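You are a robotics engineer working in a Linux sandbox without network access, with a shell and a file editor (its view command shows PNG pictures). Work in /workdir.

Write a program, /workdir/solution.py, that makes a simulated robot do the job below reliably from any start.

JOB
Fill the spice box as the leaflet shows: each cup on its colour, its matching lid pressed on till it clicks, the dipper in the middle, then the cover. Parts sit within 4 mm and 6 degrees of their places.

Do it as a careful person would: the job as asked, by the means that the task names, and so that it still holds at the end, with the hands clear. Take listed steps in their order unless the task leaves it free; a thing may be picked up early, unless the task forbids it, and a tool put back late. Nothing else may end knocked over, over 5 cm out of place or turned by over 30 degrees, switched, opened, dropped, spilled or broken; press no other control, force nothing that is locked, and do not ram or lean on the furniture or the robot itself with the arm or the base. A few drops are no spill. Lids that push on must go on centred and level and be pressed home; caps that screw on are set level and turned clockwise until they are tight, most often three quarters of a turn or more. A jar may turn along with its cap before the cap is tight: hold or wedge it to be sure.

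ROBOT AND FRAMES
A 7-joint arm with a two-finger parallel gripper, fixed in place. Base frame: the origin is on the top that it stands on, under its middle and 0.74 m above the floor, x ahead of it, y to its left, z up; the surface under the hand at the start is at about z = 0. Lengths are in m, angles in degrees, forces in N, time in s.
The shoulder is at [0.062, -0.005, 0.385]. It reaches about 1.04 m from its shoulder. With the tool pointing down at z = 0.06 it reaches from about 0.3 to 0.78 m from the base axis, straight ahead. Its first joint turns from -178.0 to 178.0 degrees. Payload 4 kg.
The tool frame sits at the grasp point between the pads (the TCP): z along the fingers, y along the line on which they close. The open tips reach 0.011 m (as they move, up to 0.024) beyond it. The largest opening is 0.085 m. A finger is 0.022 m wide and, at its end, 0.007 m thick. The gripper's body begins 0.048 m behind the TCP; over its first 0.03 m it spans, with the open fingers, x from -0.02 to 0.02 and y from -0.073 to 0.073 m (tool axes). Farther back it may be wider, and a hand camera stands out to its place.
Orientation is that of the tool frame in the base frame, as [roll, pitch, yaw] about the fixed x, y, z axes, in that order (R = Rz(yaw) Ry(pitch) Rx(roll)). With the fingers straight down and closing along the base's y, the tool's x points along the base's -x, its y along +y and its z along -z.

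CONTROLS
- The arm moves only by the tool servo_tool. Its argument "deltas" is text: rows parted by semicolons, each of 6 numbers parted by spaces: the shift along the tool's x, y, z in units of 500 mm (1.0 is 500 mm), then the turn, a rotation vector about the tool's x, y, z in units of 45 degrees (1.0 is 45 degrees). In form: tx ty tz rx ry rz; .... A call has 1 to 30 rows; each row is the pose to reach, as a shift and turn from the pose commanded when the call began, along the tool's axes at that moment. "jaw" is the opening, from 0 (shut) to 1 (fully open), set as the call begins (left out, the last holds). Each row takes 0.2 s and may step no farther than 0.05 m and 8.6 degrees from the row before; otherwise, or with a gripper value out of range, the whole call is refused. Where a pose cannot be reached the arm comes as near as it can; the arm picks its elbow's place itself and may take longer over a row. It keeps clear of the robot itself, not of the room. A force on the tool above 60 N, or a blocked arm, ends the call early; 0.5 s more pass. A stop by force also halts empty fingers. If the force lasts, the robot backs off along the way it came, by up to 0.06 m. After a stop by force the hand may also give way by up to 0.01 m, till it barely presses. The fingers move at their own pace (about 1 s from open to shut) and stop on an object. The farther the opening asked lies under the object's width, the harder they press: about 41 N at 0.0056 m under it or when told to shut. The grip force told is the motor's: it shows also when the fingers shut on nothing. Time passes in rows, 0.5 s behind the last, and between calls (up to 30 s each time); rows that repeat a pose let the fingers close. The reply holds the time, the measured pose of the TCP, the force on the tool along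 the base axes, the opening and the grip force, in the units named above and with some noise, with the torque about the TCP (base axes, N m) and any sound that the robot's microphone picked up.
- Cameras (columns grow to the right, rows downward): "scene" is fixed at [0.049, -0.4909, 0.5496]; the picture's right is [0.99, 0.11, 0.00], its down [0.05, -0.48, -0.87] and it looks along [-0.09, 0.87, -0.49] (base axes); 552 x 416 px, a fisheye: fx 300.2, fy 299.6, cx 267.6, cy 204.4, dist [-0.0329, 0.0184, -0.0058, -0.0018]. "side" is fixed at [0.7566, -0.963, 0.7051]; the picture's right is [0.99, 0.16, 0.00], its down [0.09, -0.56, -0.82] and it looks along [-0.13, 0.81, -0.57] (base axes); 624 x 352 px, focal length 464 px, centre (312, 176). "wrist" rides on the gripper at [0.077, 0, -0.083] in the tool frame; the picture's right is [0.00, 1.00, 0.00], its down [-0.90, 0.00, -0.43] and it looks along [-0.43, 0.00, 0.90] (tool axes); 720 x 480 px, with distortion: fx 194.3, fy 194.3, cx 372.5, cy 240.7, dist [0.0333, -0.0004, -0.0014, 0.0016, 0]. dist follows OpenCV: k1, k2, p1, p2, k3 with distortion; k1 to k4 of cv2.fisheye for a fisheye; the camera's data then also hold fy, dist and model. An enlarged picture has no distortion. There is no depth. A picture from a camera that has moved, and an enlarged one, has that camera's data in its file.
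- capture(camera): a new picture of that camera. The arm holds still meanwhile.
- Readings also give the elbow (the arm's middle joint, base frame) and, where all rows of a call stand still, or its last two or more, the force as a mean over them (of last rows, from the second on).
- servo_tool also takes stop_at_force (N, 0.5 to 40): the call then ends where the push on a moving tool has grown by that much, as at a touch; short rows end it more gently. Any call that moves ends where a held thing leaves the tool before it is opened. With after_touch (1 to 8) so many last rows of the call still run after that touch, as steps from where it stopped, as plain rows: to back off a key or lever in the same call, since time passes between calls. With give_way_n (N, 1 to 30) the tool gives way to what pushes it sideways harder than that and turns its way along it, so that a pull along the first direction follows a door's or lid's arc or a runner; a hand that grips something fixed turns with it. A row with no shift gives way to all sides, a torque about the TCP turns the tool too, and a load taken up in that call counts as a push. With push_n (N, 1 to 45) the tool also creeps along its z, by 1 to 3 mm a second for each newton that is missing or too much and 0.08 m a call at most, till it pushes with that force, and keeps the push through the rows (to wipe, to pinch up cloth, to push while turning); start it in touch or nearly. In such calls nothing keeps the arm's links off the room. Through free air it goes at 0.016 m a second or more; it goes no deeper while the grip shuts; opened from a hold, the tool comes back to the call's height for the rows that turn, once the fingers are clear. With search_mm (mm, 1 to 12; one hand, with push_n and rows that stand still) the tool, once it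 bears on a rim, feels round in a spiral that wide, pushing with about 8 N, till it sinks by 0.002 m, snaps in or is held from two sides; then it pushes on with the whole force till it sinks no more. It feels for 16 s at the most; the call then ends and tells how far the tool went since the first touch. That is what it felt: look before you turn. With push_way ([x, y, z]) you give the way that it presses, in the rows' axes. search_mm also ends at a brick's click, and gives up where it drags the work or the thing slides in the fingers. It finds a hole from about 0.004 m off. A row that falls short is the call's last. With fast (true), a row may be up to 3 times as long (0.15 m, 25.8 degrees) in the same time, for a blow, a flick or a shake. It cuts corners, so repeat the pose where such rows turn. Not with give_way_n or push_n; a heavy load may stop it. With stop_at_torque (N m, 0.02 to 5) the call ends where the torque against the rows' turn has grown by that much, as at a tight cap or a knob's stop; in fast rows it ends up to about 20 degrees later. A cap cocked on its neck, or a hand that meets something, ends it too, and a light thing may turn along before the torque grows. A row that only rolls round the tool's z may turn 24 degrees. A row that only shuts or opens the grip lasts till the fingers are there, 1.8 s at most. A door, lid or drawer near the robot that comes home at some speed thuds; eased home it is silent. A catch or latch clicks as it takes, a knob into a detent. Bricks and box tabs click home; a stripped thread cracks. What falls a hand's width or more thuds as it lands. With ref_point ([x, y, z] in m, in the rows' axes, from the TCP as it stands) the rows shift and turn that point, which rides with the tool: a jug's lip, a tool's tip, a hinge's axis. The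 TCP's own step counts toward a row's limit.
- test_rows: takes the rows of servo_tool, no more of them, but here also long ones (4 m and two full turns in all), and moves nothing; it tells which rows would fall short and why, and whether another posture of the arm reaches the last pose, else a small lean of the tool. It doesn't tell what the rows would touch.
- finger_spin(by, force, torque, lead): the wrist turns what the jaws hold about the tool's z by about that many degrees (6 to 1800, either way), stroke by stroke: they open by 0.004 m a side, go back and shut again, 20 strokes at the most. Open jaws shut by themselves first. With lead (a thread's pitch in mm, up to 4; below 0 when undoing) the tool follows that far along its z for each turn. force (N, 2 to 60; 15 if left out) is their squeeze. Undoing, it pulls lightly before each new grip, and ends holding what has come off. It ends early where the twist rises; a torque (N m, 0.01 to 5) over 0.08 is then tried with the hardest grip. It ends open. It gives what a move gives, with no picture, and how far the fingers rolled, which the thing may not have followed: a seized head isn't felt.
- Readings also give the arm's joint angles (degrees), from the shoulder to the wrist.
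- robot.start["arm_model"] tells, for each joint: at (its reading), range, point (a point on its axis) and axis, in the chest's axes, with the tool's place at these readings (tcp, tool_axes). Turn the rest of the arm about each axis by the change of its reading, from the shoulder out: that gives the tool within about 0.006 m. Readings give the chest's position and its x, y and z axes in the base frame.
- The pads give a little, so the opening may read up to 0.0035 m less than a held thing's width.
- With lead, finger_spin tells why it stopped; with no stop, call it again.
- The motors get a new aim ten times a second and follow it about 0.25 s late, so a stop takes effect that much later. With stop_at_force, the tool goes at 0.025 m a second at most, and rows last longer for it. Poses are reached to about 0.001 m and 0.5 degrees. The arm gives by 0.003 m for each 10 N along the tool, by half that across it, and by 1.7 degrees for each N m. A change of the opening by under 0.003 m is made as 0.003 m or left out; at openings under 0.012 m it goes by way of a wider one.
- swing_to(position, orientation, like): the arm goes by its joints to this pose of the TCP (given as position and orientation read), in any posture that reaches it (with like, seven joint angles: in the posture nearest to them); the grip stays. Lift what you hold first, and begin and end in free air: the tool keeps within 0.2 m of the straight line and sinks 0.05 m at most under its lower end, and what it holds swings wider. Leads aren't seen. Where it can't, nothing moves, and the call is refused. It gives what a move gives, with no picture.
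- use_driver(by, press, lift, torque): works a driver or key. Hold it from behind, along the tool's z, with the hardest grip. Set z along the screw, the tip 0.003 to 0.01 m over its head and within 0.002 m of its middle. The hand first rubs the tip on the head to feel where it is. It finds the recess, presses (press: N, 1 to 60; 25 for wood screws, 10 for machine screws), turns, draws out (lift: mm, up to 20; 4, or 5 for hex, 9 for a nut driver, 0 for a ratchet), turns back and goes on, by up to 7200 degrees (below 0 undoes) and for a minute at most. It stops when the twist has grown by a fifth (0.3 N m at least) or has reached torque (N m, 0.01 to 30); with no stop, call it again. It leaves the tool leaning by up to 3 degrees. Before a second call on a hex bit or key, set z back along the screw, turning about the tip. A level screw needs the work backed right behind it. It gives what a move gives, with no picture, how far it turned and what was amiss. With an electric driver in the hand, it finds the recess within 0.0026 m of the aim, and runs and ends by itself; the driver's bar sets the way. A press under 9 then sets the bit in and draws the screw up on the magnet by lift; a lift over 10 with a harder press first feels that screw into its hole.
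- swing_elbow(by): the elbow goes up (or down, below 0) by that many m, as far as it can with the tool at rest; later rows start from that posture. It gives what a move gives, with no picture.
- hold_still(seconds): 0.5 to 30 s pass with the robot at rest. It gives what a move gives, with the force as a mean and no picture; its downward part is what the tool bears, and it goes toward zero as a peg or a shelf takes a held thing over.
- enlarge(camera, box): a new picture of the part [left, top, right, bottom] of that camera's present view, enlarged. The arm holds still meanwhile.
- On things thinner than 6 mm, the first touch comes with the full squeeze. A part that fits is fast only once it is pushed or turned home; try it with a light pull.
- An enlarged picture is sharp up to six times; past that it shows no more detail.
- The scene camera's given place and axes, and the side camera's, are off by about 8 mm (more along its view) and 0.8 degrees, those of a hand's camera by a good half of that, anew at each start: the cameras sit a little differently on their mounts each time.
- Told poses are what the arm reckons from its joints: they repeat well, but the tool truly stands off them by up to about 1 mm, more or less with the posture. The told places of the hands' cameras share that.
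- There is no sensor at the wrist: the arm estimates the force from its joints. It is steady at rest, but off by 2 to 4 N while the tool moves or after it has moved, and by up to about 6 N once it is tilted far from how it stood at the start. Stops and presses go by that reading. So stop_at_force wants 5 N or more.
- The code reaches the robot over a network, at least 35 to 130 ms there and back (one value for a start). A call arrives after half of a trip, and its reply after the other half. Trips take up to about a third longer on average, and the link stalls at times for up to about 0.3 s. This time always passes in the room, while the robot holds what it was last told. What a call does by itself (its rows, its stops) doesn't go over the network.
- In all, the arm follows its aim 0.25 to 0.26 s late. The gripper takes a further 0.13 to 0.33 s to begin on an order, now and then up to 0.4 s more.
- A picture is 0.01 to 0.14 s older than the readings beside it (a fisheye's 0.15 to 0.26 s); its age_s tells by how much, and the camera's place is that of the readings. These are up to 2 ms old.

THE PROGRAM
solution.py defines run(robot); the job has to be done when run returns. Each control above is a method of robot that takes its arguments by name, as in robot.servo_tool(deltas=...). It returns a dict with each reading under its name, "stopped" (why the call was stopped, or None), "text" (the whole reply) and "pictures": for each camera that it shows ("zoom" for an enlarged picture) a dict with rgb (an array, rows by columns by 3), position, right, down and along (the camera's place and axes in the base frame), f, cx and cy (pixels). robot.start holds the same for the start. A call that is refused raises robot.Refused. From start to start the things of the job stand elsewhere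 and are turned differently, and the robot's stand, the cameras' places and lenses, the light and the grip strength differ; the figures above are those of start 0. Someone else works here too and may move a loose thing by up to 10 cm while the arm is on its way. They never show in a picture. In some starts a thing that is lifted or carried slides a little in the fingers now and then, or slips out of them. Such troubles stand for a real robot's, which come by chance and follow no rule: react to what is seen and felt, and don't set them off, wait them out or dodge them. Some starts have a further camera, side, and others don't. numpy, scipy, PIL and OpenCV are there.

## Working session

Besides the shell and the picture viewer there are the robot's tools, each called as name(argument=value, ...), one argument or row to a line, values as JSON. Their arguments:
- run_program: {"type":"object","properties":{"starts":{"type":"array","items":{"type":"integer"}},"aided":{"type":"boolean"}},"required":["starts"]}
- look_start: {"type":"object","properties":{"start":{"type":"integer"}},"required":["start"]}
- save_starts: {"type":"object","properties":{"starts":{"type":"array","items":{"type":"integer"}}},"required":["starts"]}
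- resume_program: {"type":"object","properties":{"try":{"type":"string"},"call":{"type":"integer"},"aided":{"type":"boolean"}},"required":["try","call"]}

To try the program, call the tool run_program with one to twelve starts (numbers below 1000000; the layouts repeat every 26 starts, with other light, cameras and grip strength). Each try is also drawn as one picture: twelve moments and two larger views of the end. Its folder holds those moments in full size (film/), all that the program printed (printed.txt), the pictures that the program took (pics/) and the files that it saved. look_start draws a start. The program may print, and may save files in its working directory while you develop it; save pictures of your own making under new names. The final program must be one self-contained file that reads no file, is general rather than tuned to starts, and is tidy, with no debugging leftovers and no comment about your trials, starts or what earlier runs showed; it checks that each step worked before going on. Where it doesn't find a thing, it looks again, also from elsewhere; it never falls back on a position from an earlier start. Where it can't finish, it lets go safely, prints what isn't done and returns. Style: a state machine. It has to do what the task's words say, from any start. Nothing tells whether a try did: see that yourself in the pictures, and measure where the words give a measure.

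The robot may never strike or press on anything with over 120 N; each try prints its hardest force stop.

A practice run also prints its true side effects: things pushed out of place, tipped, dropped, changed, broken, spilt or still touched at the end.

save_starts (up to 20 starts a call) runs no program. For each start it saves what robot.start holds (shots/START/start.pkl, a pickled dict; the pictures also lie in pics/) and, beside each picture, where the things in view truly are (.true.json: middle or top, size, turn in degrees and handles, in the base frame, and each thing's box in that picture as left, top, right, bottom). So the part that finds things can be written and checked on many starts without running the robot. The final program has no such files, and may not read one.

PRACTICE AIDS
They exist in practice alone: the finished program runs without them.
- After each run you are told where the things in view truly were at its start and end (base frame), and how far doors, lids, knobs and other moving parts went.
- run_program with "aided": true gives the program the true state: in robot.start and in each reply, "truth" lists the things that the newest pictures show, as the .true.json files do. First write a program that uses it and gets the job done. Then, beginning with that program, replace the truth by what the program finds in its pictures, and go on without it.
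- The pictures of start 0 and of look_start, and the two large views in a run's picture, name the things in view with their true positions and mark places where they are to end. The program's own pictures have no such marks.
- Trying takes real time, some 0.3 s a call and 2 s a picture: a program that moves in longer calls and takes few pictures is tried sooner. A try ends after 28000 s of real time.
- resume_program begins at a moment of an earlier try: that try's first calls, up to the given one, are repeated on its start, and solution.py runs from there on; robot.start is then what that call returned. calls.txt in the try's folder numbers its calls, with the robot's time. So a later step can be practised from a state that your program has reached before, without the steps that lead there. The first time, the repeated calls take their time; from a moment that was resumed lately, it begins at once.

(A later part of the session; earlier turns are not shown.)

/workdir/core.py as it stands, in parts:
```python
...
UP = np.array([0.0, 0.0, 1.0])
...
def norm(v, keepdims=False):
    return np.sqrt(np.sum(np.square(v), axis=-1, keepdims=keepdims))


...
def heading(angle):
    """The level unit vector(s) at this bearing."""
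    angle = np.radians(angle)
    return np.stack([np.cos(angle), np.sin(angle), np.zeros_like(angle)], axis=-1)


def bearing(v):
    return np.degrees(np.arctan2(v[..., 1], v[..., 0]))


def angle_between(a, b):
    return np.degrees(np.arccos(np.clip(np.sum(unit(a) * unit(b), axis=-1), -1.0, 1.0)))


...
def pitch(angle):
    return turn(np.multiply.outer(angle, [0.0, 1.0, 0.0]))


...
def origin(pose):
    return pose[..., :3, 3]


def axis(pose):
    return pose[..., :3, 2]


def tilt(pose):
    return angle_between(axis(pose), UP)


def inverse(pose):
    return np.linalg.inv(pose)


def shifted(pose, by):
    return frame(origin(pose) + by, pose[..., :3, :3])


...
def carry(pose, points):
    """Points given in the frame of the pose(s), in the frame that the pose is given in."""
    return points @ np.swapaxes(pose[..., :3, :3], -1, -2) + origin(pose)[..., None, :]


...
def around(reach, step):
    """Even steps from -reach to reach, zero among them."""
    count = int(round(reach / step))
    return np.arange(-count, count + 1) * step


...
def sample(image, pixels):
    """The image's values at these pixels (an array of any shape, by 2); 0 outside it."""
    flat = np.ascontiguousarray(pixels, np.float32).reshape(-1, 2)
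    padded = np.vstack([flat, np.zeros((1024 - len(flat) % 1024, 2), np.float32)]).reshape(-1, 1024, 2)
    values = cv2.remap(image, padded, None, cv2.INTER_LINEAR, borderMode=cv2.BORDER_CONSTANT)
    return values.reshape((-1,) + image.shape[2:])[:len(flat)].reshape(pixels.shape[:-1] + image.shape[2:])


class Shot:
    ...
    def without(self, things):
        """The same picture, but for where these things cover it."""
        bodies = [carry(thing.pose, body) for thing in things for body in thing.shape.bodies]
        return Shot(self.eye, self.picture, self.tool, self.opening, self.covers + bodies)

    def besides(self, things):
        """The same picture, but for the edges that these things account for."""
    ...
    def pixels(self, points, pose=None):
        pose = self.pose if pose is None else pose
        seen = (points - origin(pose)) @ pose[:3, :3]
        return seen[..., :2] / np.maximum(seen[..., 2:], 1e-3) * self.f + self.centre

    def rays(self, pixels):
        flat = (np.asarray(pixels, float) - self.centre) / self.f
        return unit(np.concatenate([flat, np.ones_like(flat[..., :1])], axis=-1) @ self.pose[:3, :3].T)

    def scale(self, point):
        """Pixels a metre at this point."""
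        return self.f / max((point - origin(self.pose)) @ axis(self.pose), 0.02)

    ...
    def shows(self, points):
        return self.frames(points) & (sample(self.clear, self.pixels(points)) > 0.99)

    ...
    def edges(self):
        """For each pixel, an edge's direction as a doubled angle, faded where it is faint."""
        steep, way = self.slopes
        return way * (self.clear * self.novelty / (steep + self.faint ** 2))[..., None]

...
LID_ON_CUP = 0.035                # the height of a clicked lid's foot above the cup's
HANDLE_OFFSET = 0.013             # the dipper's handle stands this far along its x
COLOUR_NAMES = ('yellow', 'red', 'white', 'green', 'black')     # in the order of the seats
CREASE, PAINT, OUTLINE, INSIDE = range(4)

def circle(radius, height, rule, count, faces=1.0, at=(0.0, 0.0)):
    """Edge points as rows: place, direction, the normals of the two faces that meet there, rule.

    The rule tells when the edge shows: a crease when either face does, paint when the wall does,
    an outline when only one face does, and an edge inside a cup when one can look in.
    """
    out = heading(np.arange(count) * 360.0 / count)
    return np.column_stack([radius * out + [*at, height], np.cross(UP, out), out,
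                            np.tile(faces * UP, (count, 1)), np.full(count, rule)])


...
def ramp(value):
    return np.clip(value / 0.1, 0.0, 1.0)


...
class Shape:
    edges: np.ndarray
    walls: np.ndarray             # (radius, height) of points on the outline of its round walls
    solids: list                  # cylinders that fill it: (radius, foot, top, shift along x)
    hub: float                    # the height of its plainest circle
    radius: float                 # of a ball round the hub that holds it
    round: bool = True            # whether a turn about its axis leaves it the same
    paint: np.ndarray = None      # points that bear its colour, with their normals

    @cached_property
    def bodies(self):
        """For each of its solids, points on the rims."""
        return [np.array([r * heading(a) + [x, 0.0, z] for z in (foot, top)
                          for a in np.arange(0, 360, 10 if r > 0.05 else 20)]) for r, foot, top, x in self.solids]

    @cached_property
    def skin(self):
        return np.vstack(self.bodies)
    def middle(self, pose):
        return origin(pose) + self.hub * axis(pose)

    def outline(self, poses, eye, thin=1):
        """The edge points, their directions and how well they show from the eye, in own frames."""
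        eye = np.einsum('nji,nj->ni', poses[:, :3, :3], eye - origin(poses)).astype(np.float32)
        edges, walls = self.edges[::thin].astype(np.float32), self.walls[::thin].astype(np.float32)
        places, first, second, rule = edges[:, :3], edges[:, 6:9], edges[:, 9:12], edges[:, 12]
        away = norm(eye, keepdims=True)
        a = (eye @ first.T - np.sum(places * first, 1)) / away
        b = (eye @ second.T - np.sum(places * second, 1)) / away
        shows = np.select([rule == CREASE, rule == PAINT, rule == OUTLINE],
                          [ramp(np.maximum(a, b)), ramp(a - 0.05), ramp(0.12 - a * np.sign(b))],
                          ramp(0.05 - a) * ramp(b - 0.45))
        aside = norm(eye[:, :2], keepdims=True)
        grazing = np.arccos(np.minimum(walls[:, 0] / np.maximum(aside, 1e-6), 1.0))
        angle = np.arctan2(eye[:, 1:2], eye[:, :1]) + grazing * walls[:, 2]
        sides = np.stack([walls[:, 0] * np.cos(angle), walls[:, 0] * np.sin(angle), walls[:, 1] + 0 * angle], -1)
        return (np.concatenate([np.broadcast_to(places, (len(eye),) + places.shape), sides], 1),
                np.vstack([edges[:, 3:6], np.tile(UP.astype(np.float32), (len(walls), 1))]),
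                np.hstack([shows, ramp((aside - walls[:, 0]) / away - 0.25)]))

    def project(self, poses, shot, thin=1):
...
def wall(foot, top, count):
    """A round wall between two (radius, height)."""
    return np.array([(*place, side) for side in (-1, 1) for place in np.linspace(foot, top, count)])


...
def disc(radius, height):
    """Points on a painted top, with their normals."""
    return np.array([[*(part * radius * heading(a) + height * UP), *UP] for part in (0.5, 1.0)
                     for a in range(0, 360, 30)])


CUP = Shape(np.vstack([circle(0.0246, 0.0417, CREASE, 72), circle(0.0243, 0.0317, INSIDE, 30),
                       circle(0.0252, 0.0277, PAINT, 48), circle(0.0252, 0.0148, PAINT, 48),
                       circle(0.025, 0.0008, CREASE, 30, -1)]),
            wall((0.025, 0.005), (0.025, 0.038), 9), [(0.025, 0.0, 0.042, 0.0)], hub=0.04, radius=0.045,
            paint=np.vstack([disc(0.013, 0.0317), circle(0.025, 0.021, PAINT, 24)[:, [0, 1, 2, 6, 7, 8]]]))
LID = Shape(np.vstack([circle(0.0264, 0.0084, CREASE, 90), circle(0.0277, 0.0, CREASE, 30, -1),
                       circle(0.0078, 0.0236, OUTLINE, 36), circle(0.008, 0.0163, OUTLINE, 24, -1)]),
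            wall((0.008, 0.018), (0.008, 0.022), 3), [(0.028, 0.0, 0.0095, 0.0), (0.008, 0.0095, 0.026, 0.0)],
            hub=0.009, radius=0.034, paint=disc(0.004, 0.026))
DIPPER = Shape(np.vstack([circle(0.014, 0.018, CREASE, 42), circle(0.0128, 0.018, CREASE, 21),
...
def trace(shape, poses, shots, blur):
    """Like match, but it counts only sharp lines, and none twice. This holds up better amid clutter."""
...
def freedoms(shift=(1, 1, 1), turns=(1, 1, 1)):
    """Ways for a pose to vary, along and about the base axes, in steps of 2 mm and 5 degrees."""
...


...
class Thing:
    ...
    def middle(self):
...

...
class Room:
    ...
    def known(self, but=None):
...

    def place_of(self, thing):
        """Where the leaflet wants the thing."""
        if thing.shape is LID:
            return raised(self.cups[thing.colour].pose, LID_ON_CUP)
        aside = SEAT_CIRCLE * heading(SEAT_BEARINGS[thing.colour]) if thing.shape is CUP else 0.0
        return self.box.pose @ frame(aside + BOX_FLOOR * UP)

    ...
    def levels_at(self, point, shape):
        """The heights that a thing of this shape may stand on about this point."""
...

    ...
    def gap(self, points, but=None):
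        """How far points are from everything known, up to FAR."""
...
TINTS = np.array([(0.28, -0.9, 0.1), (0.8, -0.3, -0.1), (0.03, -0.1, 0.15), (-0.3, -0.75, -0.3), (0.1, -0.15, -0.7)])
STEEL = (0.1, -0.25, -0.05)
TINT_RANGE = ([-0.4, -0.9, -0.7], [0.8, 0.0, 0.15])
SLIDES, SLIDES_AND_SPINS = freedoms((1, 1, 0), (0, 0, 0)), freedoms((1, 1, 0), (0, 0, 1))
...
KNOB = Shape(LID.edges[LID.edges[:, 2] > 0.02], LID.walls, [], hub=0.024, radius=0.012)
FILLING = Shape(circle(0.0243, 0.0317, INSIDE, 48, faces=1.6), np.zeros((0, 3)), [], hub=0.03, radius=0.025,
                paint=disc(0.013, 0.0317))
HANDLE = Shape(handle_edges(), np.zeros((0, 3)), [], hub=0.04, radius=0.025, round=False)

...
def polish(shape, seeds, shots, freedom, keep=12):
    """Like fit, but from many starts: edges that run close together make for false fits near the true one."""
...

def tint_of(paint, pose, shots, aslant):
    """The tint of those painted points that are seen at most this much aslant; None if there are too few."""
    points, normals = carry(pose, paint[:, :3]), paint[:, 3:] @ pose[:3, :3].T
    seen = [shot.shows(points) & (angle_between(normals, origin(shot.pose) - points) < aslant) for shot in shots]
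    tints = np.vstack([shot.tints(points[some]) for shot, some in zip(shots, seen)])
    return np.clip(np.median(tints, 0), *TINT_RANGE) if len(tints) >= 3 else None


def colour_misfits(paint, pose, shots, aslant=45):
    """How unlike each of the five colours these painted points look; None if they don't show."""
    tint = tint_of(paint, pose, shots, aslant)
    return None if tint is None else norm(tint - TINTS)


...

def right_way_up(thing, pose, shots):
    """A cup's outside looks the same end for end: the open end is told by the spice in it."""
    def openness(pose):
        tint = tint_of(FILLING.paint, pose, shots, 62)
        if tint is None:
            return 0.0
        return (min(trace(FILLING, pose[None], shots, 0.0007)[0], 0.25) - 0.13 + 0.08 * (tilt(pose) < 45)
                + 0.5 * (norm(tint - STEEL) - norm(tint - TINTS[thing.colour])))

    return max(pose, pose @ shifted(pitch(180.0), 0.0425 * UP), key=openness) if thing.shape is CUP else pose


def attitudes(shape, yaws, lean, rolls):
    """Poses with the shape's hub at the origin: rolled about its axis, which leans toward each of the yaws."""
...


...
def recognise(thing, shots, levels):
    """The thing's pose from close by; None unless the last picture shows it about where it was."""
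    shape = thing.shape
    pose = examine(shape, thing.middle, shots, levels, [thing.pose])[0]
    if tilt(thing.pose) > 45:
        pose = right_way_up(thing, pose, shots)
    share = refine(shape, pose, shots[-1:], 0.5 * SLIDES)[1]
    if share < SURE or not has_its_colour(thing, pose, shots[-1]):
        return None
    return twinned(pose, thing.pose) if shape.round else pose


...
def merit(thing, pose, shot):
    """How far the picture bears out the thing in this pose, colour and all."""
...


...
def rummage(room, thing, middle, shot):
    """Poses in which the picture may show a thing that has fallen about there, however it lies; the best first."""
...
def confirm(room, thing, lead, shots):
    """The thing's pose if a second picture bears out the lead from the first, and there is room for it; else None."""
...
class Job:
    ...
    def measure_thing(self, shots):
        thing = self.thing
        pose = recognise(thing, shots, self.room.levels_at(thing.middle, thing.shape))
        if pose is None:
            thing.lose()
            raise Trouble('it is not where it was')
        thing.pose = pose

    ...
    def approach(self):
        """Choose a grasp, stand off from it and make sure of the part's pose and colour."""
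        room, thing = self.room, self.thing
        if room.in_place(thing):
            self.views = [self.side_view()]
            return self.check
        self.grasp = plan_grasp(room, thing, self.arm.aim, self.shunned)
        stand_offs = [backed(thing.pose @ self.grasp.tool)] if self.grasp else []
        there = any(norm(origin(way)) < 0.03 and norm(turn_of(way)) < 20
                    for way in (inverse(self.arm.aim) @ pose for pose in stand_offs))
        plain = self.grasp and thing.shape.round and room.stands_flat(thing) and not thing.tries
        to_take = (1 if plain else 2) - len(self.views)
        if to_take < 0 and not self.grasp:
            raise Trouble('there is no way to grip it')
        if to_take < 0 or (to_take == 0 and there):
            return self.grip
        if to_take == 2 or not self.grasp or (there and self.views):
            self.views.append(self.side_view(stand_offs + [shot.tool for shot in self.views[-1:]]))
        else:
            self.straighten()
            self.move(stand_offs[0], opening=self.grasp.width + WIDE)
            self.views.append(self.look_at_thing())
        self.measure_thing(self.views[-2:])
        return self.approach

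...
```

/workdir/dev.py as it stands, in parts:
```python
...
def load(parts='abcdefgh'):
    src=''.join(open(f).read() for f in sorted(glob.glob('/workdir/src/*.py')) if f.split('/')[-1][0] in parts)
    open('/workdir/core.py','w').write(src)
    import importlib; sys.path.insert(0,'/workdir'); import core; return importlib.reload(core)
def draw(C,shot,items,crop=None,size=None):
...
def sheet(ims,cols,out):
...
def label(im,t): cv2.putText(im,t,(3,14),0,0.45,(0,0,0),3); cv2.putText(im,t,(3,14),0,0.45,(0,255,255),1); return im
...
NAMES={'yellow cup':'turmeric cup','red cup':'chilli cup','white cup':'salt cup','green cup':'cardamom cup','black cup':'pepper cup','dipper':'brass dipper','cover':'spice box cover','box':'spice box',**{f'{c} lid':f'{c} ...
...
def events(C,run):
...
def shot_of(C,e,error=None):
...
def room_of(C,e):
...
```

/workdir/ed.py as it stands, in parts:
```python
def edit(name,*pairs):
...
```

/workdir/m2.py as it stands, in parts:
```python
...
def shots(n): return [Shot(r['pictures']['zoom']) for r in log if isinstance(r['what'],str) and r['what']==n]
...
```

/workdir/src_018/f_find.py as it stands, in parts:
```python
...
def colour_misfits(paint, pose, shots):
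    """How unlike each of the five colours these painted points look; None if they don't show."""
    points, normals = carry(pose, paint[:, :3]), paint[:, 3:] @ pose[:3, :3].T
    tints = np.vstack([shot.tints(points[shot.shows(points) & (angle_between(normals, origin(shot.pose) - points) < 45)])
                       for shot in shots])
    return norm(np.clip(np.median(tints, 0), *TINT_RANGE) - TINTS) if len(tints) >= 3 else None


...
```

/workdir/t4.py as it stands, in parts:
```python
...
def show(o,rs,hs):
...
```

View /workdir/v/a.png

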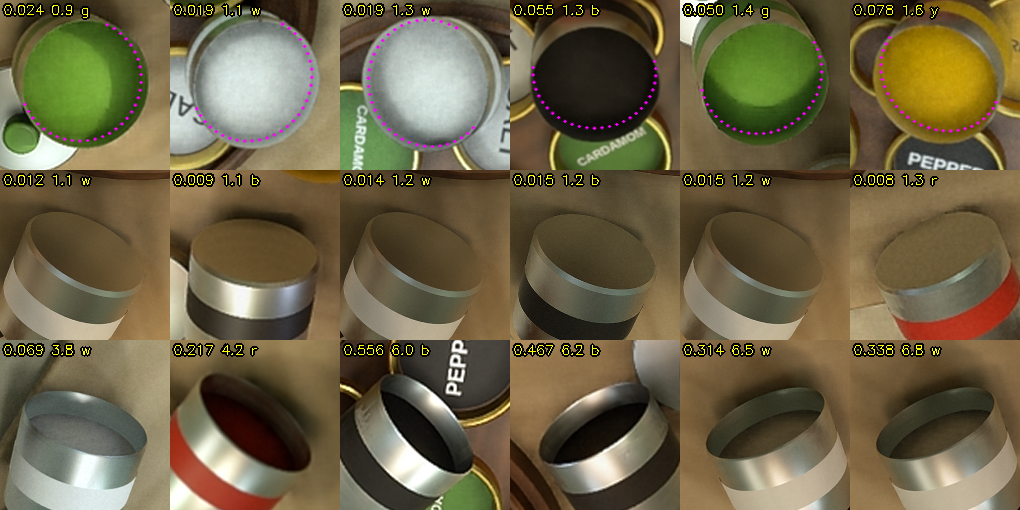

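```bash
cd /workdir; cat > t49.py <<'E'
from dev import *
C=load(); from core import *
out=[]
for run,name in (('019_start20','green lid'),('019_start14','red lid'),('019_start22','green lid'),('019_start9','red lid')):
    c=[]
    for e in events(C,run):
        t=e.truth.get(NAMES[name])
        if not t or t['tilt']<120 or t['call']<e.call-1: continue
        s=shot_of(C,e); p=np.array(t['centre'])
        if s.shows(p+disc(0.028,0)[:,:3]).all(): c.append((s.scale(p),e,t,angle_between(origin(s.pose)-p,UP)))
    c.sort(key=lambda x:-x[0]); print(run,len(c),[(x[1].call,round(x[0]),round(x[3])) for x in c[:8]],c[0][2]['centre'],c[0][2]['tilt'])
    out.append((run,name,c))
pickle.dump(out,open('updown.pkl','wb'))
ims=[label(draw(C,shot_of(C,e),[],crop=(np.array(t['centre']),0.042),size=250),f'{run[4:]} #{e.call} {a:.0f}') for run,name,c in out for sc,e,t,a in c[:4]]
sheet(ims,4,'v/a.png')
E
OMP_NUM_THREADS=1 timeout 570 python3 t49.py
```

```text
019_start20 53 [(532, 4872, 61), (530, 4727, 14), (620, 4713, 9), (585, 4682, 8), (595, 4671, 9), (979, 4502, 30), (361, 4460, 30), (544, 4453, 14)] [0.473, -0.007, 0.026] 142
019_start14 12 [(241, 2193, 14), (448, 1950, 14), (425, 1938, 21), (323, 1559, 28), (203, 1541, 31), (207, 1509, 39), (195, 1479, 42), (178, 1466, 26)] [0.283, 0.193, 0.037] 180
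019_start22 21 [(446, 4035, 18), (1217, 3711, 23), (442, 2270, 15), (845, 2051, 21), (829, 2027, 22), (619, 1922, 28), (962, 1794, 26), (314, 1757, 24)] [0.4, 0.001, 0.037] 180
019_start9 55 [(934, 4435, 10), (685, 4426, 11), (675, 4410, 5), (429, 4410, 11), (431, 4401, 5), (683, 4400, 17), (936, 4399, 4), (924, 4397, 4)] [0.273, -0.332, 0.038] 149
```

View /workdir/v/a.png

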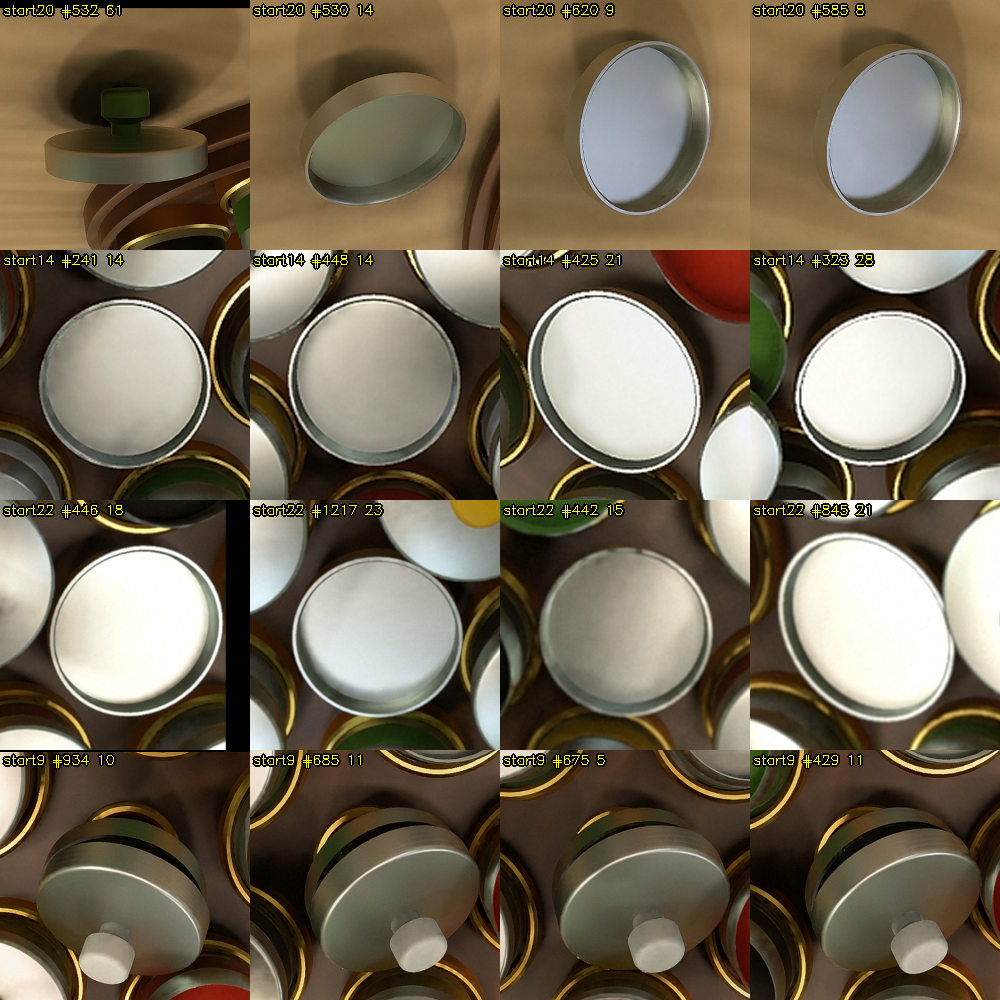

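```bash
cd /workdir; cat ed.py; python3 - <<'E'
from ed import edit
edit('f','''def right_way_up(thing, pose, shots):
    """A cup's outside looks the same end for end: the open end is told by the spice in it."""
    def openness(pose):
        tint = tint_of(FILLING.paint, pose, shots, 62)
        if tint is None:
            return 0.0
        return (min(trace(FILLING, pose[None], shots, 0.0007)[0], 0.25) - 0.13 + 0.08 * (tilt(pose) < 45)
                + 0.5 * (norm(tint - STEEL) - norm(tint - TINTS[thing.colour])))

    return max(pose, pose @ shifted(pitch(180.0), 0.0425 * UP), key=openness) if thing.shape is CUP else pose
''','''def openness(cup, shot):
    """From -1 to 1, how plainly a cup in this pose shows the line where its spice meets the far wall."""
    eye = carry(inverse(cup), origin(shot.pose)[None])[0] - CUP.hub * UP
    far_wall = 0.0243 * heading(bearing(eye) + 180 + np.linspace(-48, 48, 48))
    points = carry(cup, far_wall + np.multiply.outer(SPICE_LEVEL + around(0.0025, 0.0005), UP)[:, None])
    if not (12 < angle_between(eye, UP) < 66 and shot.shows(points).all()):
        return 0.0
    shades = np.log(sample(shot.smooth, shot.pixels(points))).reshape(len(points), 4, -1, 3).mean(2)
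    return np.clip(np.log(np.median(norm(shades[2:] - shades[:-2]).max(0)) / 0.022 + 1e-6), -1.0, 1.0)


def right_way_up(thing, pose, shots):
    """A cup's outside looks the same end for end: the open end is told by the spice in it."""
    was = UP if thing.pose is None else axis(thing.pose)
    ways = [pose, pose @ shifted(pitch(180.0), 0.0425 * UP)][:1 + (thing.shape is CUP)]
    return max(ways, key=lambda way: sum(openness(way, shot) for shot in shots) + 0.1 * axis(way) @ was)
''',
'''FILLING = Shape(circle(0.0243, 0.0317, INSIDE, 48, faces=1.6), np.zeros((0, 3)), [], hub=0.03, radius=0.025,
                paint=disc(0.013, 0.0317))
''','',
'STEEL = (0.1, -0.25, -0.05)\n','',
'''def tint_of(paint, pose, shots, aslant):
    """The tint of those painted points that are seen at most this much aslant; None if there are too few."""
''','''def colour_misfits(paint, pose, shots, aslant=45):
    """How unlike each of the five colours these painted points look; None if too few show, at most this aslant."""
''',
'''    return np.clip(np.median(tints, 0), *TINT_RANGE) if len(tints) >= 3 else None


def colour_misfits(paint, pose, shots, aslant=45):
    """How unlike each of the five colours these painted points look; None if they don't show."""
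    tint = tint_of(paint, pose, shots, aslant)
    return None if tint is None else norm(tint - TINTS)
''','''    return norm(np.clip(np.median(tints, 0), *TINT_RANGE) - TINTS) if len(tints) >= 3 else None
''',
'''    if tilt(thing.pose) > 45:
        pose = right_way_up''','''    if thing.lost_at is not None:
        pose = right_way_up''')
edit('d','''HANDLE_OFFSET = 0.013 ''','''SPICE_LEVEL = 0.0317              # above a cup's foot
HANDLE_OFFSET = 0.013 ''','circle(0.0243, 0.0317, INSIDE, 30)','circle(0.0243, SPICE_LEVEL, INSIDE, 30)',
'''            paint=np.vstack([disc(0.013, 0.0317), circle(0.025, 0.021, PAINT, 24)[:, [0, 1, 2, 6, 7, 8]]]))''',
'''            paint=np.vstack([disc(0.013, SPICE_LEVEL), circle(0.025, 0.021, PAINT, 24)[:, [0, 1, 2, 6, 7, 8]]]))''')
E
cat > t50.py <<'E'
# radii of the lid's underside
from dev import *
C=load(); from core import *
U=pickle.load(open('updown.pkl','rb'))
UND=Shape(np.vstack([circle(0.0271,0.0,CREASE,90,-1),circle(0.0262,0.008,INSIDE,40,-1),circle(0.027,0.0088,OUTLINE,40)]),np.zeros((0,3)),LID.solids,0.009,0.034)
ims=[]; poses={}
for run,name,c in U[:3]:
    t=c[0][2]; p=np.array(t['centre']); shots=[shot_of(C,x[1]) for x in c[:8] if np.allclose(x[2]['centre'],p,atol=0.0011)]
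    ways=attitudes(UND,np.arange(0,360,6) if t['tilt']<177 else [0],t['tilt'],[0])
    seeds=shifted(ways,p-origin(ways)-0.013*axis(ways))
    pose,sh=polish(UND,seeds,shots,freedoms(),6); poses[run]=pose; print(run,sh,origin(pose),tilt(pose),origin(pose)+0.013*axis(pose)-p)
    for s in shots[:4]: ims.append(draw(C,s,[(UND,pose,(255,0,255))],crop=(p,0.036),size=260))
    for r,z,rule,f,ax in((0.0271,0.,CREASE,-1,0),(0.0262,0.008,INSIDE,-1,1),(0.027,0.0088,OUTLINE,1,1)):
        v=around(0.002,0.0004)
        print(r,z,[ '%.2f'%trace(Shape(circle(r+d*(ax==0),z+d*(ax==1),rule,90,f),np.zeros((0,3)),[],0.009,0.034),pose[None],shots,0.0001)[0] for d in v])
pickle.dump(poses,open('updown_poses.pkl','wb'))
sheet(ims[:8],4,'v/a.png')
E
OMP_NUM_THREADS=1 python3 t50.py
```

```text
def edit(name,*pairs):
    import glob
    p=glob.glob(f'/workdir/src/{name}_*.py'); p=[x for x in p if 'collect' not in x][0]; s=open(p).read()
    for a,b in zip(pairs[::2],pairs[1::2]):
        assert s.count(a)==1,(s.count(a),a)
        s=s.replace(a,b)
    open(p,'w').write(s)
019_start20 0.7886702943659684 [ 0.46630315 -0.00238288  0.03649457] 141.70083729713647 [-1.33127552e-05  1.17652434e-04  2.92357039e-04]
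0.0271 0.0 ['0.19', '0.39', '0.51', '0.64', '0.51', '0.75', '0.58', '0.16', '0.08', '0.05', '0.04']
0.0262 0.008 ['0.10', '0.09', '0.08', '0.09', '0.30', '0.48', '0.40', '0.32', '0.23', '0.18', '0.17']
0.027 0.0088 ['0.06', '0.07', '0.15', '0.29', '0.48', '0.50', '0.32', '0.18', '0.14', '0.10', '0.08']
019_start14 0.7364026171072251 [0.28281133 0.19406537 0.04960591] 178.96836662953902 [-3.50919124e-05  8.88746040e-04 -3.91978265e-04]
0.0271 0.0 ['0.55', '0.60', '0.66', '0.70', '0.80', '0.89', '0.88', '0.72', '0.51', '0.31', '0.20']
0.0262 0.008 ['0.40', '0.45', '0.54', '0.63', '0.70', '0.76', '0.80', '0.81', '0.78', '0.73', '0.69']
0.027 0.0088 ['0.56', '0.55', '0.55', '0.56', '0.56', '0.56', '0.54', '0.50', '0.47', '0.44', '0.42']
019_start22 0.6521116446749564 [0.39991723 0.00093226 0.05051449] 176.58002530744673 [ 0.00053939 -0.00053069  0.00053765]
0.0271 0.0 ['0.43', '0.52', '0.55', '0.56', '0.65', '0.70', '0.64', '0.46', '0.34', '0.26', '0.22']
0.0262 0.008 ['0.30', '0.31', '0.33', '0.39', '0.40', '0.43', '0.46', '0.49', '0.52', '0.52', '0.54']
0.027 0.0088 ['0.57', '0.56', '0.54', '0.53', '0.50', '0.47', '0.45', '0.41', '0.37', '0.36', '0.34']
```

View /workdir/v/a.png

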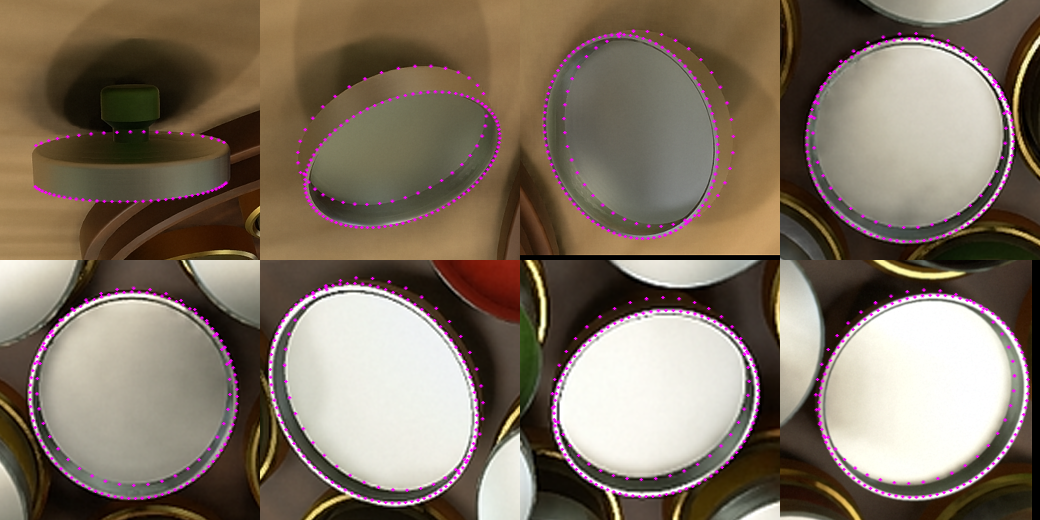

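```bash
cd /workdir; python3 - <<'E'
from ed import edit
edit('d','CREASE, PAINT, OUTLINE, INSIDE = range(4)','CREASE, PAINT, RIM_LINE, OUTLINE, INSIDE = range(5)',
'''    The rule tells when the edge shows: a crease when either face does, paint when the wall does,
    an outline when only one face does, and an edge inside a cup when one can look in.
''','''    The rule tells when the edge shows: a crease when either face does, paint when the wall does, a rim line
    when the flat face does, an outline when only one face does, and an edge inside when one can look in.
''',
'''    paint: np.ndarray = None      # points that bear its colour, with their normals
''','''    paint: np.ndarray = None      # points that bear its colour, with their normals
    brim: float = np.inf          # what is higher than this does not show from below
''',
'''        shows = np.select([rule == CREASE, rule == PAINT, rule == OUTLINE],
                          [ramp(np.maximum(a, b)), ramp(a - 0.05), ramp(0.12 - a * np.sign(b))],
''','''        shows = np.select([rule == CREASE, rule == PAINT, rule == RIM_LINE, rule == OUTLINE],
                          [ramp(np.maximum(a, b)), ramp(a - 0.05), ramp(b - 0.15), ramp(0.12 - a * np.sign(b))],
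''',
'''        return (np.concatenate([np.broadcast_to(places, (len(eye),) + places.shape), sides], 1),
                np.vstack([edges[:, 3:6], np.tile(UP.astype(np.float32), (len(walls), 1))]),
                np.hstack([shows, ramp((aside - walls[:, 0]) / away - 0.25)]))
''','''        hidden = (np.append(places[:, 2], walls[:, 1]) > self.brim) & (eye[:, 2:] < -0.3 * away)
        return (np.concatenate([np.broadcast_to(places, (len(eye),) + places.shape), sides], 1),
                np.vstack([edges[:, 3:6], np.tile(UP.astype(np.float32), (len(walls), 1))]),
                np.hstack([shows, ramp((aside - walls[:, 0]) / away - 0.25)]) * ~hidden)
''',
'''                       circle(0.0078, 0.0236, OUTLINE, 36), circle(0.008, 0.0163, OUTLINE, 24, -1)]),
''','''                       circle(0.0265, 0.0, RIM_LINE, 54, -1), circle(0.0262, 0.008, INSIDE, 54, -1),
                       circle(0.0078, 0.0236, OUTLINE, 36), circle(0.008, 0.0163, OUTLINE, 24, -1)]),
''','hub=0.009, radius=0.034, paint=disc(0.004, 0.026))','hub=0.009, radius=0.034, paint=disc(0.004, 0.026), brim=0.01)')
edit('e','''    def place_of(self, thing):''','''    def unhidden(self, thing, shot):
        """The picture without the parts that stand between the camera and the thing."""
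        away = norm(thing.middle - origin(shot.pose)) - 0.015
        return shot.without([other for other in self.known(but=thing) if thing is not self.cover
                             and other is not self.box and norm(other.middle - origin(shot.pose)) < away])

    def place_of(self, thing):''')
edit('h','''        thing = self.thing
        pose = recognise(thing, shots, self.room.levels_at(thing.middle, thing.shape))
''','''        room, thing = self.room, self.thing
        shots = [room.unhidden(thing, shot) for shot in shots]
        pose = recognise(thing, shots, room.levels_at(thing.middle, thing.shape))
''')
E
cat > t51.py <<'E'
# replay of wide seek pictures for lids: rank of the true lead; then confirm with recorded close pictures
from dev import *
C=load(); from core import *
import os
kind=sys.argv[1]; cap=int(sys.argv[2])
for run in sys.argv[3:]:
    ev=events(C,run); n=0; out=[]
    for i,e in enumerate(ev[:-1]):
        if e.state!='seek' or not e.thing.endswith(kind): continue
        t=e.truth.get(NAMES[e.thing]); s=shot_of(C,e); p=np.array(t['centre']); room,th=room_of(C,e)
        if t['call']<e.call-1 or not s.shows(p+disc(0.028,0)[:,:3]).all() or s.scale(p)>2300: continue
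        n+=1
        if n>cap: break
        th.pose=None; known=room.known()+[room.board]; w=s.besides(known); t0=time.time()
        mid=origin(s.pose)+s.rays(np.array(s.rgb.shape[1::-1])/2)*0.35; mid[2]=0.03
        leads=rummage(room,th,mid,w)
        good=[k for k,l in enumerate(leads) if norm(origin(l)+0.013*axis(l)-p)<0.03]
        txt=f'#{e.call} t{t["tilt"]} n{len(leads)} '+(f'rank{good[0]} t{tilt(leads[good[0]]):.0f} m{merit(th,leads[good[0]],w):.2f}' if good else 'MISS')+' other %.2f'%max([merit(th,l,w) for k,l in enumerate(leads) if k not in good],default=0)
        cl=[x for x in ev[i+1:] if x.truth[NAMES[e.thing]]['centre']==t['centre'] and (q:=shot_of(C,x)).scale(p)>1900 and q.shows(p+disc(0.028,0)[:,:3]).all() and angle_between(origin(q.pose)-p,origin(s.pose)-p)>15][:1] if good else []
        if cl:
            c=shot_of(C,cl[0]).besides(known); r=confirm(room,th,leads[good[0]],[w,c])
            txt+=' conf '+('None' if r is None else 't%.0f err %.1f'%(tilt(r),1000*norm(origin(r)+0.013*axis(r)-p)))
        print(run[4:],txt,flush=True)
E
(OMP_NUM_THREADS=1 timeout 560 python3 t51.py lid 5 019_start20 019_start14 > o1.txt &  OMP_NUM_THREADS=1 timeout 560 python3 t51.py lid 4 019_start22 019_start1 019_start16 019_start24 019_start17 019_start11 > o2.txt; wait); cat o1.txt o2.txt
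```

```text
start20 #147 t0 n12 rank0 t0 m0.83 other 0.59 conf t0 err 0.8
start20 #209 t142 n8 rank0 t142 m0.62 other 0.52 conf t143 err 1.8
start20 #217 t142 n11 rank0 t160 m0.81 other 0.65 conf t143 err 3.5
start20 #251 t142 n11 rank0 t92 m0.63 other 0.60 conf None
start20 #281 t142 n12 rank2 t142 m0.62 other 0.67 conf t142 err 0.3
start14 #146 t12 n8 rank0 t15 m0.72 other 0.59 conf t12 err 2.3
start14 #178 t180 n10 rank0 t152 m0.57 other 0.54 conf t176 err 2.0
start14 #187 t180 n10 rank0 t179 m0.55 other 0.51 conf t179 err 2.2
start14 #195 t180 n12 rank9 t89 m0.47 other 0.69 conf None
start14 #203 t180 n10 rank0 t141 m0.53 other 0.50 conf t179 err 2.2Traceback (most recent call last):
  File "/workdir/t51.py", line 10, in <module>
    t=e.truth.get(NAMES[e.thing]); s=shot_of(C,e); p=np.array(t['centre']); room,th=room_of(C,e)
                                     ~~~~~~~^^^^^
  File "/workdir/dev.py", line 44, in shot_of
    eye=fake_eye(C,e.start); eye.mount=eye.told_mount@(e.error if error is None else error); eye.calibrated=e.cal
  File "/workdir/dev.py", line 24, in fake_eye
    robot=types.SimpleNamespace(start=start); arm=C.Arm(robot); return C.Eye(arm)
                                                  ^^^^^
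AttributeError: module 'core' has no attribute 'Arm'
```

```bash
cd /workdir; python3 - <<'E'
s=open('dev.py').read()
s=s.replace("open('/workdir/core.py','w').write(src)","import os; open(f'/workdir/core.{os.getpid()}','w').write(src); os.replace(f'/workdir/core.{os.getpid()}','/workdir/core.py')")
open('dev.py','w').write(s)
E
cat > t52.py <<'E'
# replay (wide, close...) groups: confirm on the leads that the close pictures happen to show
from dev import *
C=load(); from core import *
kind=sys.argv[1]; cap=int(sys.argv[2]); res=[]
for run in sys.argv[3:]:
    ev=events(C,run); n=0
    for i,e in enumerate(ev[:-1]):
        if e.state!='seek' or not e.thing.endswith(kind): continue
        s=shot_of(C,e); room,th=room_of(C,e)
        wide=lambda x:x.pic['f']<800
        if not wide(e): continue
        closes=list(itertools.takewhile(lambda x:x.state=='seek' and not wide(x),ev[i+1:]))
        if not closes: continue
        n+=1
        if n>cap: break
        th.pose=None; known=room.known()+[room.board]; w=s.besides(known)
        mid=origin(s.pose)+s.rays(np.array(s.rgb.shape[1::-1])/2)*0.35; mid[2]=0.03
        leads=rummage(room,th,mid,w); t=closes[-1].truth[NAMES[e.thing]]; p=np.array(t['centre'])
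        for x in closes:
            c=shot_of(C,x).besides(known)
            for l in [l for l in leads if c.shows(th.shape.middle(l)+disc(0.022,0)[:,:3]).all()][:1]:
                r=confirm(room,th,l,[w,c])
                if r is None: res.append(None); continue
                g=room.gap(carry(r,th.shape.skin)).min(); ok=norm(th.shape.middle(r)-p)<0.035
                print(run[4:],x.call,'TRUE' if ok else 'FP','t%.0f/%d'%(tilt(r),t['tilt']),'m %.2f %.2f gap %.1f'%(merit(th,r,w),merit(th,r,c),g*1000),'col',th.colour is not None and colour_misfits(th.shape.paint,r,[c],62) is not None,(origin(r)*1000).round(),flush=True)
print('rejected',len(res))
E
python3 - <<'E'
from dev import *
C=load(); print([round(e.pic['f']) for e in events(C,'019_start14') if e.state=='seek'][:30])
E
```

```text
[440, 929, 507, 928, 481, 929, 550, 929, 478, 929, 929, 929, 480, 928, 928, 929, 560, 927, 927, 926, 483, 497, 929, 929, 927, 487, 928, 929, 929, 476]
```

```bash
cd /workdir; (OMP_NUM_THREADS=1 timeout 570 python3 t52.py lid 14 019_start14 019_start20 > o1.txt &  OMP_NUM_THREADS=1 timeout 570 python3 t52.py lid 9 019_start22 019_start9 019_start1 019_start16 019_start24 019_start17 019_start11 > o2.txt; wait); cat o1.txt o2.txt
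```

```text
start14 148 TRUE t12/12 m 0.70 0.79 gap 1.9 col True [312. 470.  19.]
start14 236 FP t89/180 m 0.40 0.54 gap 16.6 col False [ 467. -291.   44.]
start14 238 FP t90/180 m 0.50 0.57 gap 15.9 col False [ 466. -288.   44.]
start14 295 TRUE t26/26 m 0.78 0.71 gap -0.7 col True [220. 294.  26.]
start14 325 TRUE t1/0 m 0.66 0.80 gap 0.1 col True [223. 206.  66.]
start20 149 TRUE t0/0 m 0.82 0.88 gap 0.0 col True [474.  83.  12.]
start20 213 TRUE t141/142 m 0.58 0.83 gap -1.3 col False [466.  -3.  36.]
start20 215 TRUE t140/142 m 0.55 0.80 gap -2.2 col False [466.  -3.  35.]
start20 247 TRUE t142/142 m 0.42 0.69 gap -0.8 col False [467.  -3.  37.]
start20 249 TRUE t143/142 m 0.46 0.65 gap -2.2 col False [466.  -3.  35.]
rejected 57
start22 182 TRUE t0/0 m 0.86 0.69 gap 0.0 col True [455. 140.  12.]
start1 151 TRUE t13/13 m 0.64 0.87 gap -0.3 col True [404. 115.  18.]
start1 213 TRUE t1/0 m 0.85 0.79 gap 1.1 col True [457.  57.  14.]
start16 219 TRUE t0/0 m 0.86 0.87 gap 0.0 col True [462. 118.  12.]
start16 249 TRUE t35/35 m 0.69 0.81 gap -2.0 col True [446. -25.  30.]
start24 200 TRUE t1/0 m 0.86 0.75 gap 1.7 col True [475.  35.  14.]
start24 213 TRUE t12/13 m 0.77 0.68 gap -2.2 col True [436.  -8.  19.]
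start17 139 TRUE t1/0 m 0.85 0.83 gap -0.2 col True [518.  95.  14.]
start17 183 TRUE t41/41 m 0.71 0.62 gap -2.0 col True [432.  30.  35.]
start17 231 TRUE t0/0 m 0.81 0.86 gap -0.0 col True [490.  42.  12.]
start11 210 TRUE t0/0 m 0.58 0.85 gap -0.0 col True [576. 293.  12.]
start11 233 TRUE t44/44 m 0.51 0.51 gap -6.3 col False [395. -66.  49.]
rejected 56
```

```bash
cd /workdir; grep -n 'WIDE\|LOOSE\|Grasp(' src/[a-h]*.py | cut -c1-170; cat > t53.py <<'E'
# the stuck cases, with true poses
from dev import *
C=load(); from core import *
def stuck():
    P=pickle.load(open('updown_poses.pkl','rb')); out=[]
    for run,name,call in (('019_start14','red lid',178),('019_start14','red lid',448),('019_start22','green lid',229),('019_start22','green lid',1217),('019_start20','green lid',585),('019_start1','dipper',257),('019_start9','white lid',423),('019_start16','black lid',255),('019_start11','yellow lid',233)):
        e=min(events(C,run),key=lambda e:abs(e.call-call)+1000*(e.thing!=name)); room,th=room_of(C,e)
        if run in P: th.pose=P[run]
        if th.pose is None: e=next(x for x in events(C,run) if x.call>e.call and x.poses[name][0] is not None); room,th=room_of(C,e)
        out.append((run,e,room,th))
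    return out
if __name__=='__main__':
    S=stuck(); pickle.dump([(r,e.call,{t.name:(t.pose,t.placed) for t in [room.box,room.board,room.leaflet]+room.parts},th.name,e.tool) for r,e,room,th in S],open('stuck.pkl','wb'))
    ims=[]
    for run,e,room,th in S[5:]:
        ims.append(label(draw(C,shot_of(C,e),[(th.shape,th.pose,(255,0,255))],crop=(th.middle,0.07),size=270),f'{run} {e.call}'))
    sheet(ims,4,'v/a.png')
E
OMP_NUM_THREADS=1 python3 t53.py; grep -v 'J#' runs/019_start16/log.txt | sed -n '/^#249 /,/^#275 /p' | cut -c1-150 | grep -v CHOOSE | head -42
```

```text
src/g_plan.py:6:WIDE, LOOSE = 0.018, 0.011        # the jaws open by this much more than a thing's width to take it, to leave it
src/g_plan.py:22:        found.append(Grasp(hand_pose(spot, yaw, lean) @ frame((depth - fingertip(width)) * UP), width, cost))
src/g_plan.py:30:    + [Grasp(shifted(pitch(90.0), 0.021 * UP) @ grasp.tool, grasp.width, grasp.cost)      # end to end, as it lies
src/g_plan.py:50:    both = np.vstack([points, hand_points(opening - LOOSE)])
src/g_plan.py:62:    cost = handling_cost(room, thing, tools, grasp.width + LOOSE, lifted) + travel(start, tools)
src/g_plan.py:69:    options = [Grasp(level @ grasp.tool, grasp.width, grasp.cost) if grasp.width > 0.01 else grasp
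src/g_plan.py:75:        costs[widths == width] += handling_cost(room, thing, picks[widths == width], width + WIDE, lifted)
src/h_job.py:84:        self.arm.jaws(self.grasp.width + LOOSE)
src/h_job.py:161:            self.thing.pose, self.grasp = pose, Grasp(inverse(pose) @ shot.tool, self.grasp.width, self.grasp.cost)
src/h_job.py:251:            self.move(stand_offs[0], opening=self.grasp.width + WIDE)
src/h_job.py:260:        self.move(backed(tool), backed(tool, 0.052), backed(tool, 0.035), opening=self.grasp.width + WIDE)
#249 2478s t=578 APPROACH [black lid]
      plan_grasp w16 lean 12 pick twist 5 lean [-8.6 21.4  0. ]
      examine 1 [445.5 -24.1  28.3] t34.4 y-7 share 0.73
      black lid [445.5 -24.1  28.3] t34.4 ERR [0.2 0.9 0. ] t35 y175.0 
#251 2495s t=583 APPROACH [black lid]
      plan_grasp w16 lean 12 pick twist 21 lean [-0.  22.4  0. ]
      examine 2 [445.5 -24.5  29.3] t35.2 y-25 share 0.78
      black lid [445.5 -24.5  29.3] t35.2 ERR [0.3 0.7 1. ] t35 y175.0 
#253 2516s t=589 APPROACH [black lid]
      plan_grasp w16 lean 12 pick twist 21 lean [-0.  23.2  0. ]
      black lid [445.5 -24.5  29.3] t35.2 ERR [0.3 0.7 1. ] t35 y175.0 
#253 2517s t=589 GRIP [black lid]
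      #254 [475.6 -10.6  94.7] F [-1.1, 1.6, 0.6] op 33.6 0.0 
      #255 [462.5 -16.6  63.6] F [-1.7, 0.4, -0.1] op 33.6 0.0 8.0
      #256 [462.6 -16.4  63.7] F [-2.0, 0.7, 1.2] op 15.6 24.4 
#256 2542s t=597 CARRY_OVER [black lid]
      plan_landing [410.2 -64.2  58.6] stopover False twist 25
#258 2556s t=601 ALIGN [black lid]
      fit [412.7 -63.4  23.6] t1.8 y-168 share 0.59
      find_held [380.8 -69.9 101.5] t2.3 y-3 share 0.75 slid [-0.   0.1  1.5] turn [ 0.9 -0.5  0.2]
      plan_landing [412.7 -63.4  58.6] stopover False twist 24
#261 2569s t=604 SET_DOWN [black lid]
      #262 [410.  -63.9 100.4] F [1.6, 2.3, 1.1] op 15.6 24.6 8.0 stopped in row 10: the force on the tool changed by as much as was ask
      short 1.7 lateral [ 0.  -0.2]
#262 2584s t=606 PRESS [black lid]
      #263 [409.4 -63.8  98.1] F [0.3, 0.3, -1.2] op 15.6 25.2 18.0 stopped in row 12: the force on the tool changed by as much as was ask
      #264 [410.6 -63.6  94.4] F [-1.9, 1.1, -0.3] op 15.6 24.0 30.0 stopped in row 13: the force on the tool changed by as much as was ask
      #265 [410.5 -63.6  94.3] F [-0.1, 1.3, 4.3] op 15.6 24.0 40.0 stopped in row 10: the force on the tool changed by as much as was ask
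      #266 [410.6 -63.6  94.3] F [0.9, 0.3, 5.0] op 15.6 24.4 40.0 stopped in row 7: the force on the tool changed by as much as was aske
   !! Trouble('it does not click')
PRINT black lid: it does not click
#266 2678s t=617 RECOVER [black lid]
      find_held [412.7 -62.9 107.8] t0.4 y-3 share 0.75 slid [-1.1 -0.  -4.4] turn [-0.   1.1  0. ]
#268 2687s t=618 CARRY_OVER [black lid]
      plan_landing [412.7 -63.4  58.6] stopover False twist 24
#270 2698s t=621 ALIGN [black lid]
      fit [413.7 -63.2  23.6] t1.8 y-168 share 0.59
      find_held [383.1 -69.4 103.2] t2.0 y-3 share 0.74 slid [-0.   0.1 -0.1] turn [0.2 0.2 0. ]
      plan_landing [413.7 -63.2  58.6] stopover False twist 24
#273 2713s t=624 SET_DOWN [black lid]
      #274 [411.9 -63.1  95.2] F [-2.1, 0.9, 0.9] op 15.6 23.7 8.0 stopped in row 9: the force on the tool changed by as much as was aske
      short 0.7 lateral [-1.   0.2]
```

View /workdir/v/a.png

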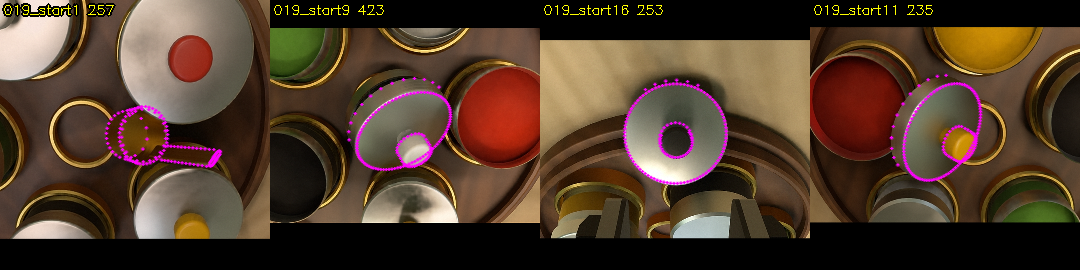

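```bash
cd /workdir; python3 - <<'E'
from dev import *
C=load(); last=None
for e in events(C,'019_start16'):
    if e.call>120:
        r=[(e.truth[k]['centre'],e.truth[k]['tilt'],e.truth[k]['yaw']) for k in('pepper cup','spice box')]
        if r!=last: print(e.call,e.state,e.thing,r,(C.origin(e.poses['black cup'][0])*1000).round(1),round(C.tilt(e.poses['black cup'][0]),1))
        last=r
E
grep -v 'J#' runs/019_start16/log.txt | sed -n '/^#275 \|^#274 /,/^#343 /p' | grep 'short\|slid\|fit \|plan_l' | cut -c1-130 | head -24
```

```text
      find_held [414.4 -63.5 104.5] t0.0 y-3 share 0.74 slid [-0.7 -0.1 -0.5] turn [-0.2  1.9 -0. ]
      plan_landing [413.7 -63.2  58.6] stopover False twist 23
      fit [412.1 -63.4  23.6] t1.8 y-168 share 0.60
      find_held [384.4 -68.4 102.9] t1.5 y-3 share 0.74 slid [-0.1  0.   0. ] turn [-0.   0.2  0. ]
      plan_landing [412.1 -63.4  58.6] stopover False twist 23
      short 0.2 lateral [0.  0.3]
      find_held [412.4 -64.1 103.5] t0.8 y-3 share 0.76 slid [-0.5 -0.3 -0.3] turn [-0.6  1.5 -0.1]
      plan_landing [412.1 -63.4  58.6] stopover False twist 23
      fit [411.6 -64.1  23.6] t1.8 y-168 share 0.60
      plan_landing [444.  145.3  12. ] stopover True twist 16
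      fit [350.6 -66.7  12. ] t0.0 y56 share 0.70
      plan_landing [412.4 -64.1  59. ] stopover False twist -9
      fit [412.6 -63.6  24. ] t0.0 y-169 share 0.59
      find_held [383.1 -53.8 103.3] t0.7 y-4 share 0.72 slid [-1.2 -0.3 -0.7] turn [-0.7  0.2  0. ]
      plan_landing [412.6 -63.6  59. ] stopover False twist -9
      short 0.3 lateral [ 0.4 -0. ]
      find_held [412.1 -63.6 105.7] t0.6 y-4 share 0.71 slid [-0.6 -0.3 -2.4] turn [-0.6  0.   0. ]
      plan_landing [412.6 -63.6  59. ] stopover False twist -8
      fit [413.  -63.7  24. ] t0.0 y-169 share 0.60
      find_held [383.4 -53.1 102.8] t0.3 y-5 share 0.73 slid [ 0.2  0.1 -0.1] turn [ 0.1 -0.  -0. ]
      plan_landing [413.  -63.7  59. ] stopover False twist -8
      short 0.4 lateral [ 0.8 -0.4]
      find_held [413.3 -63.5 103.3] t0.5 y-5 share 0.70 slid [-0.1 -0.2  0.1] turn [-0.4 -0.1  0. ]
      plan_landing [413.  -63.7  59. ] stopover False twist -8Traceback (most recent call last):
  File "<stdin>", line 6, in <module>
  File "/workdir/core.py", line 83, in origin
    return pose[..., :3, 3]
           ~~~~^^^^^^^^^^^^
TypeError: 'NoneType' object is not subscriptable
```

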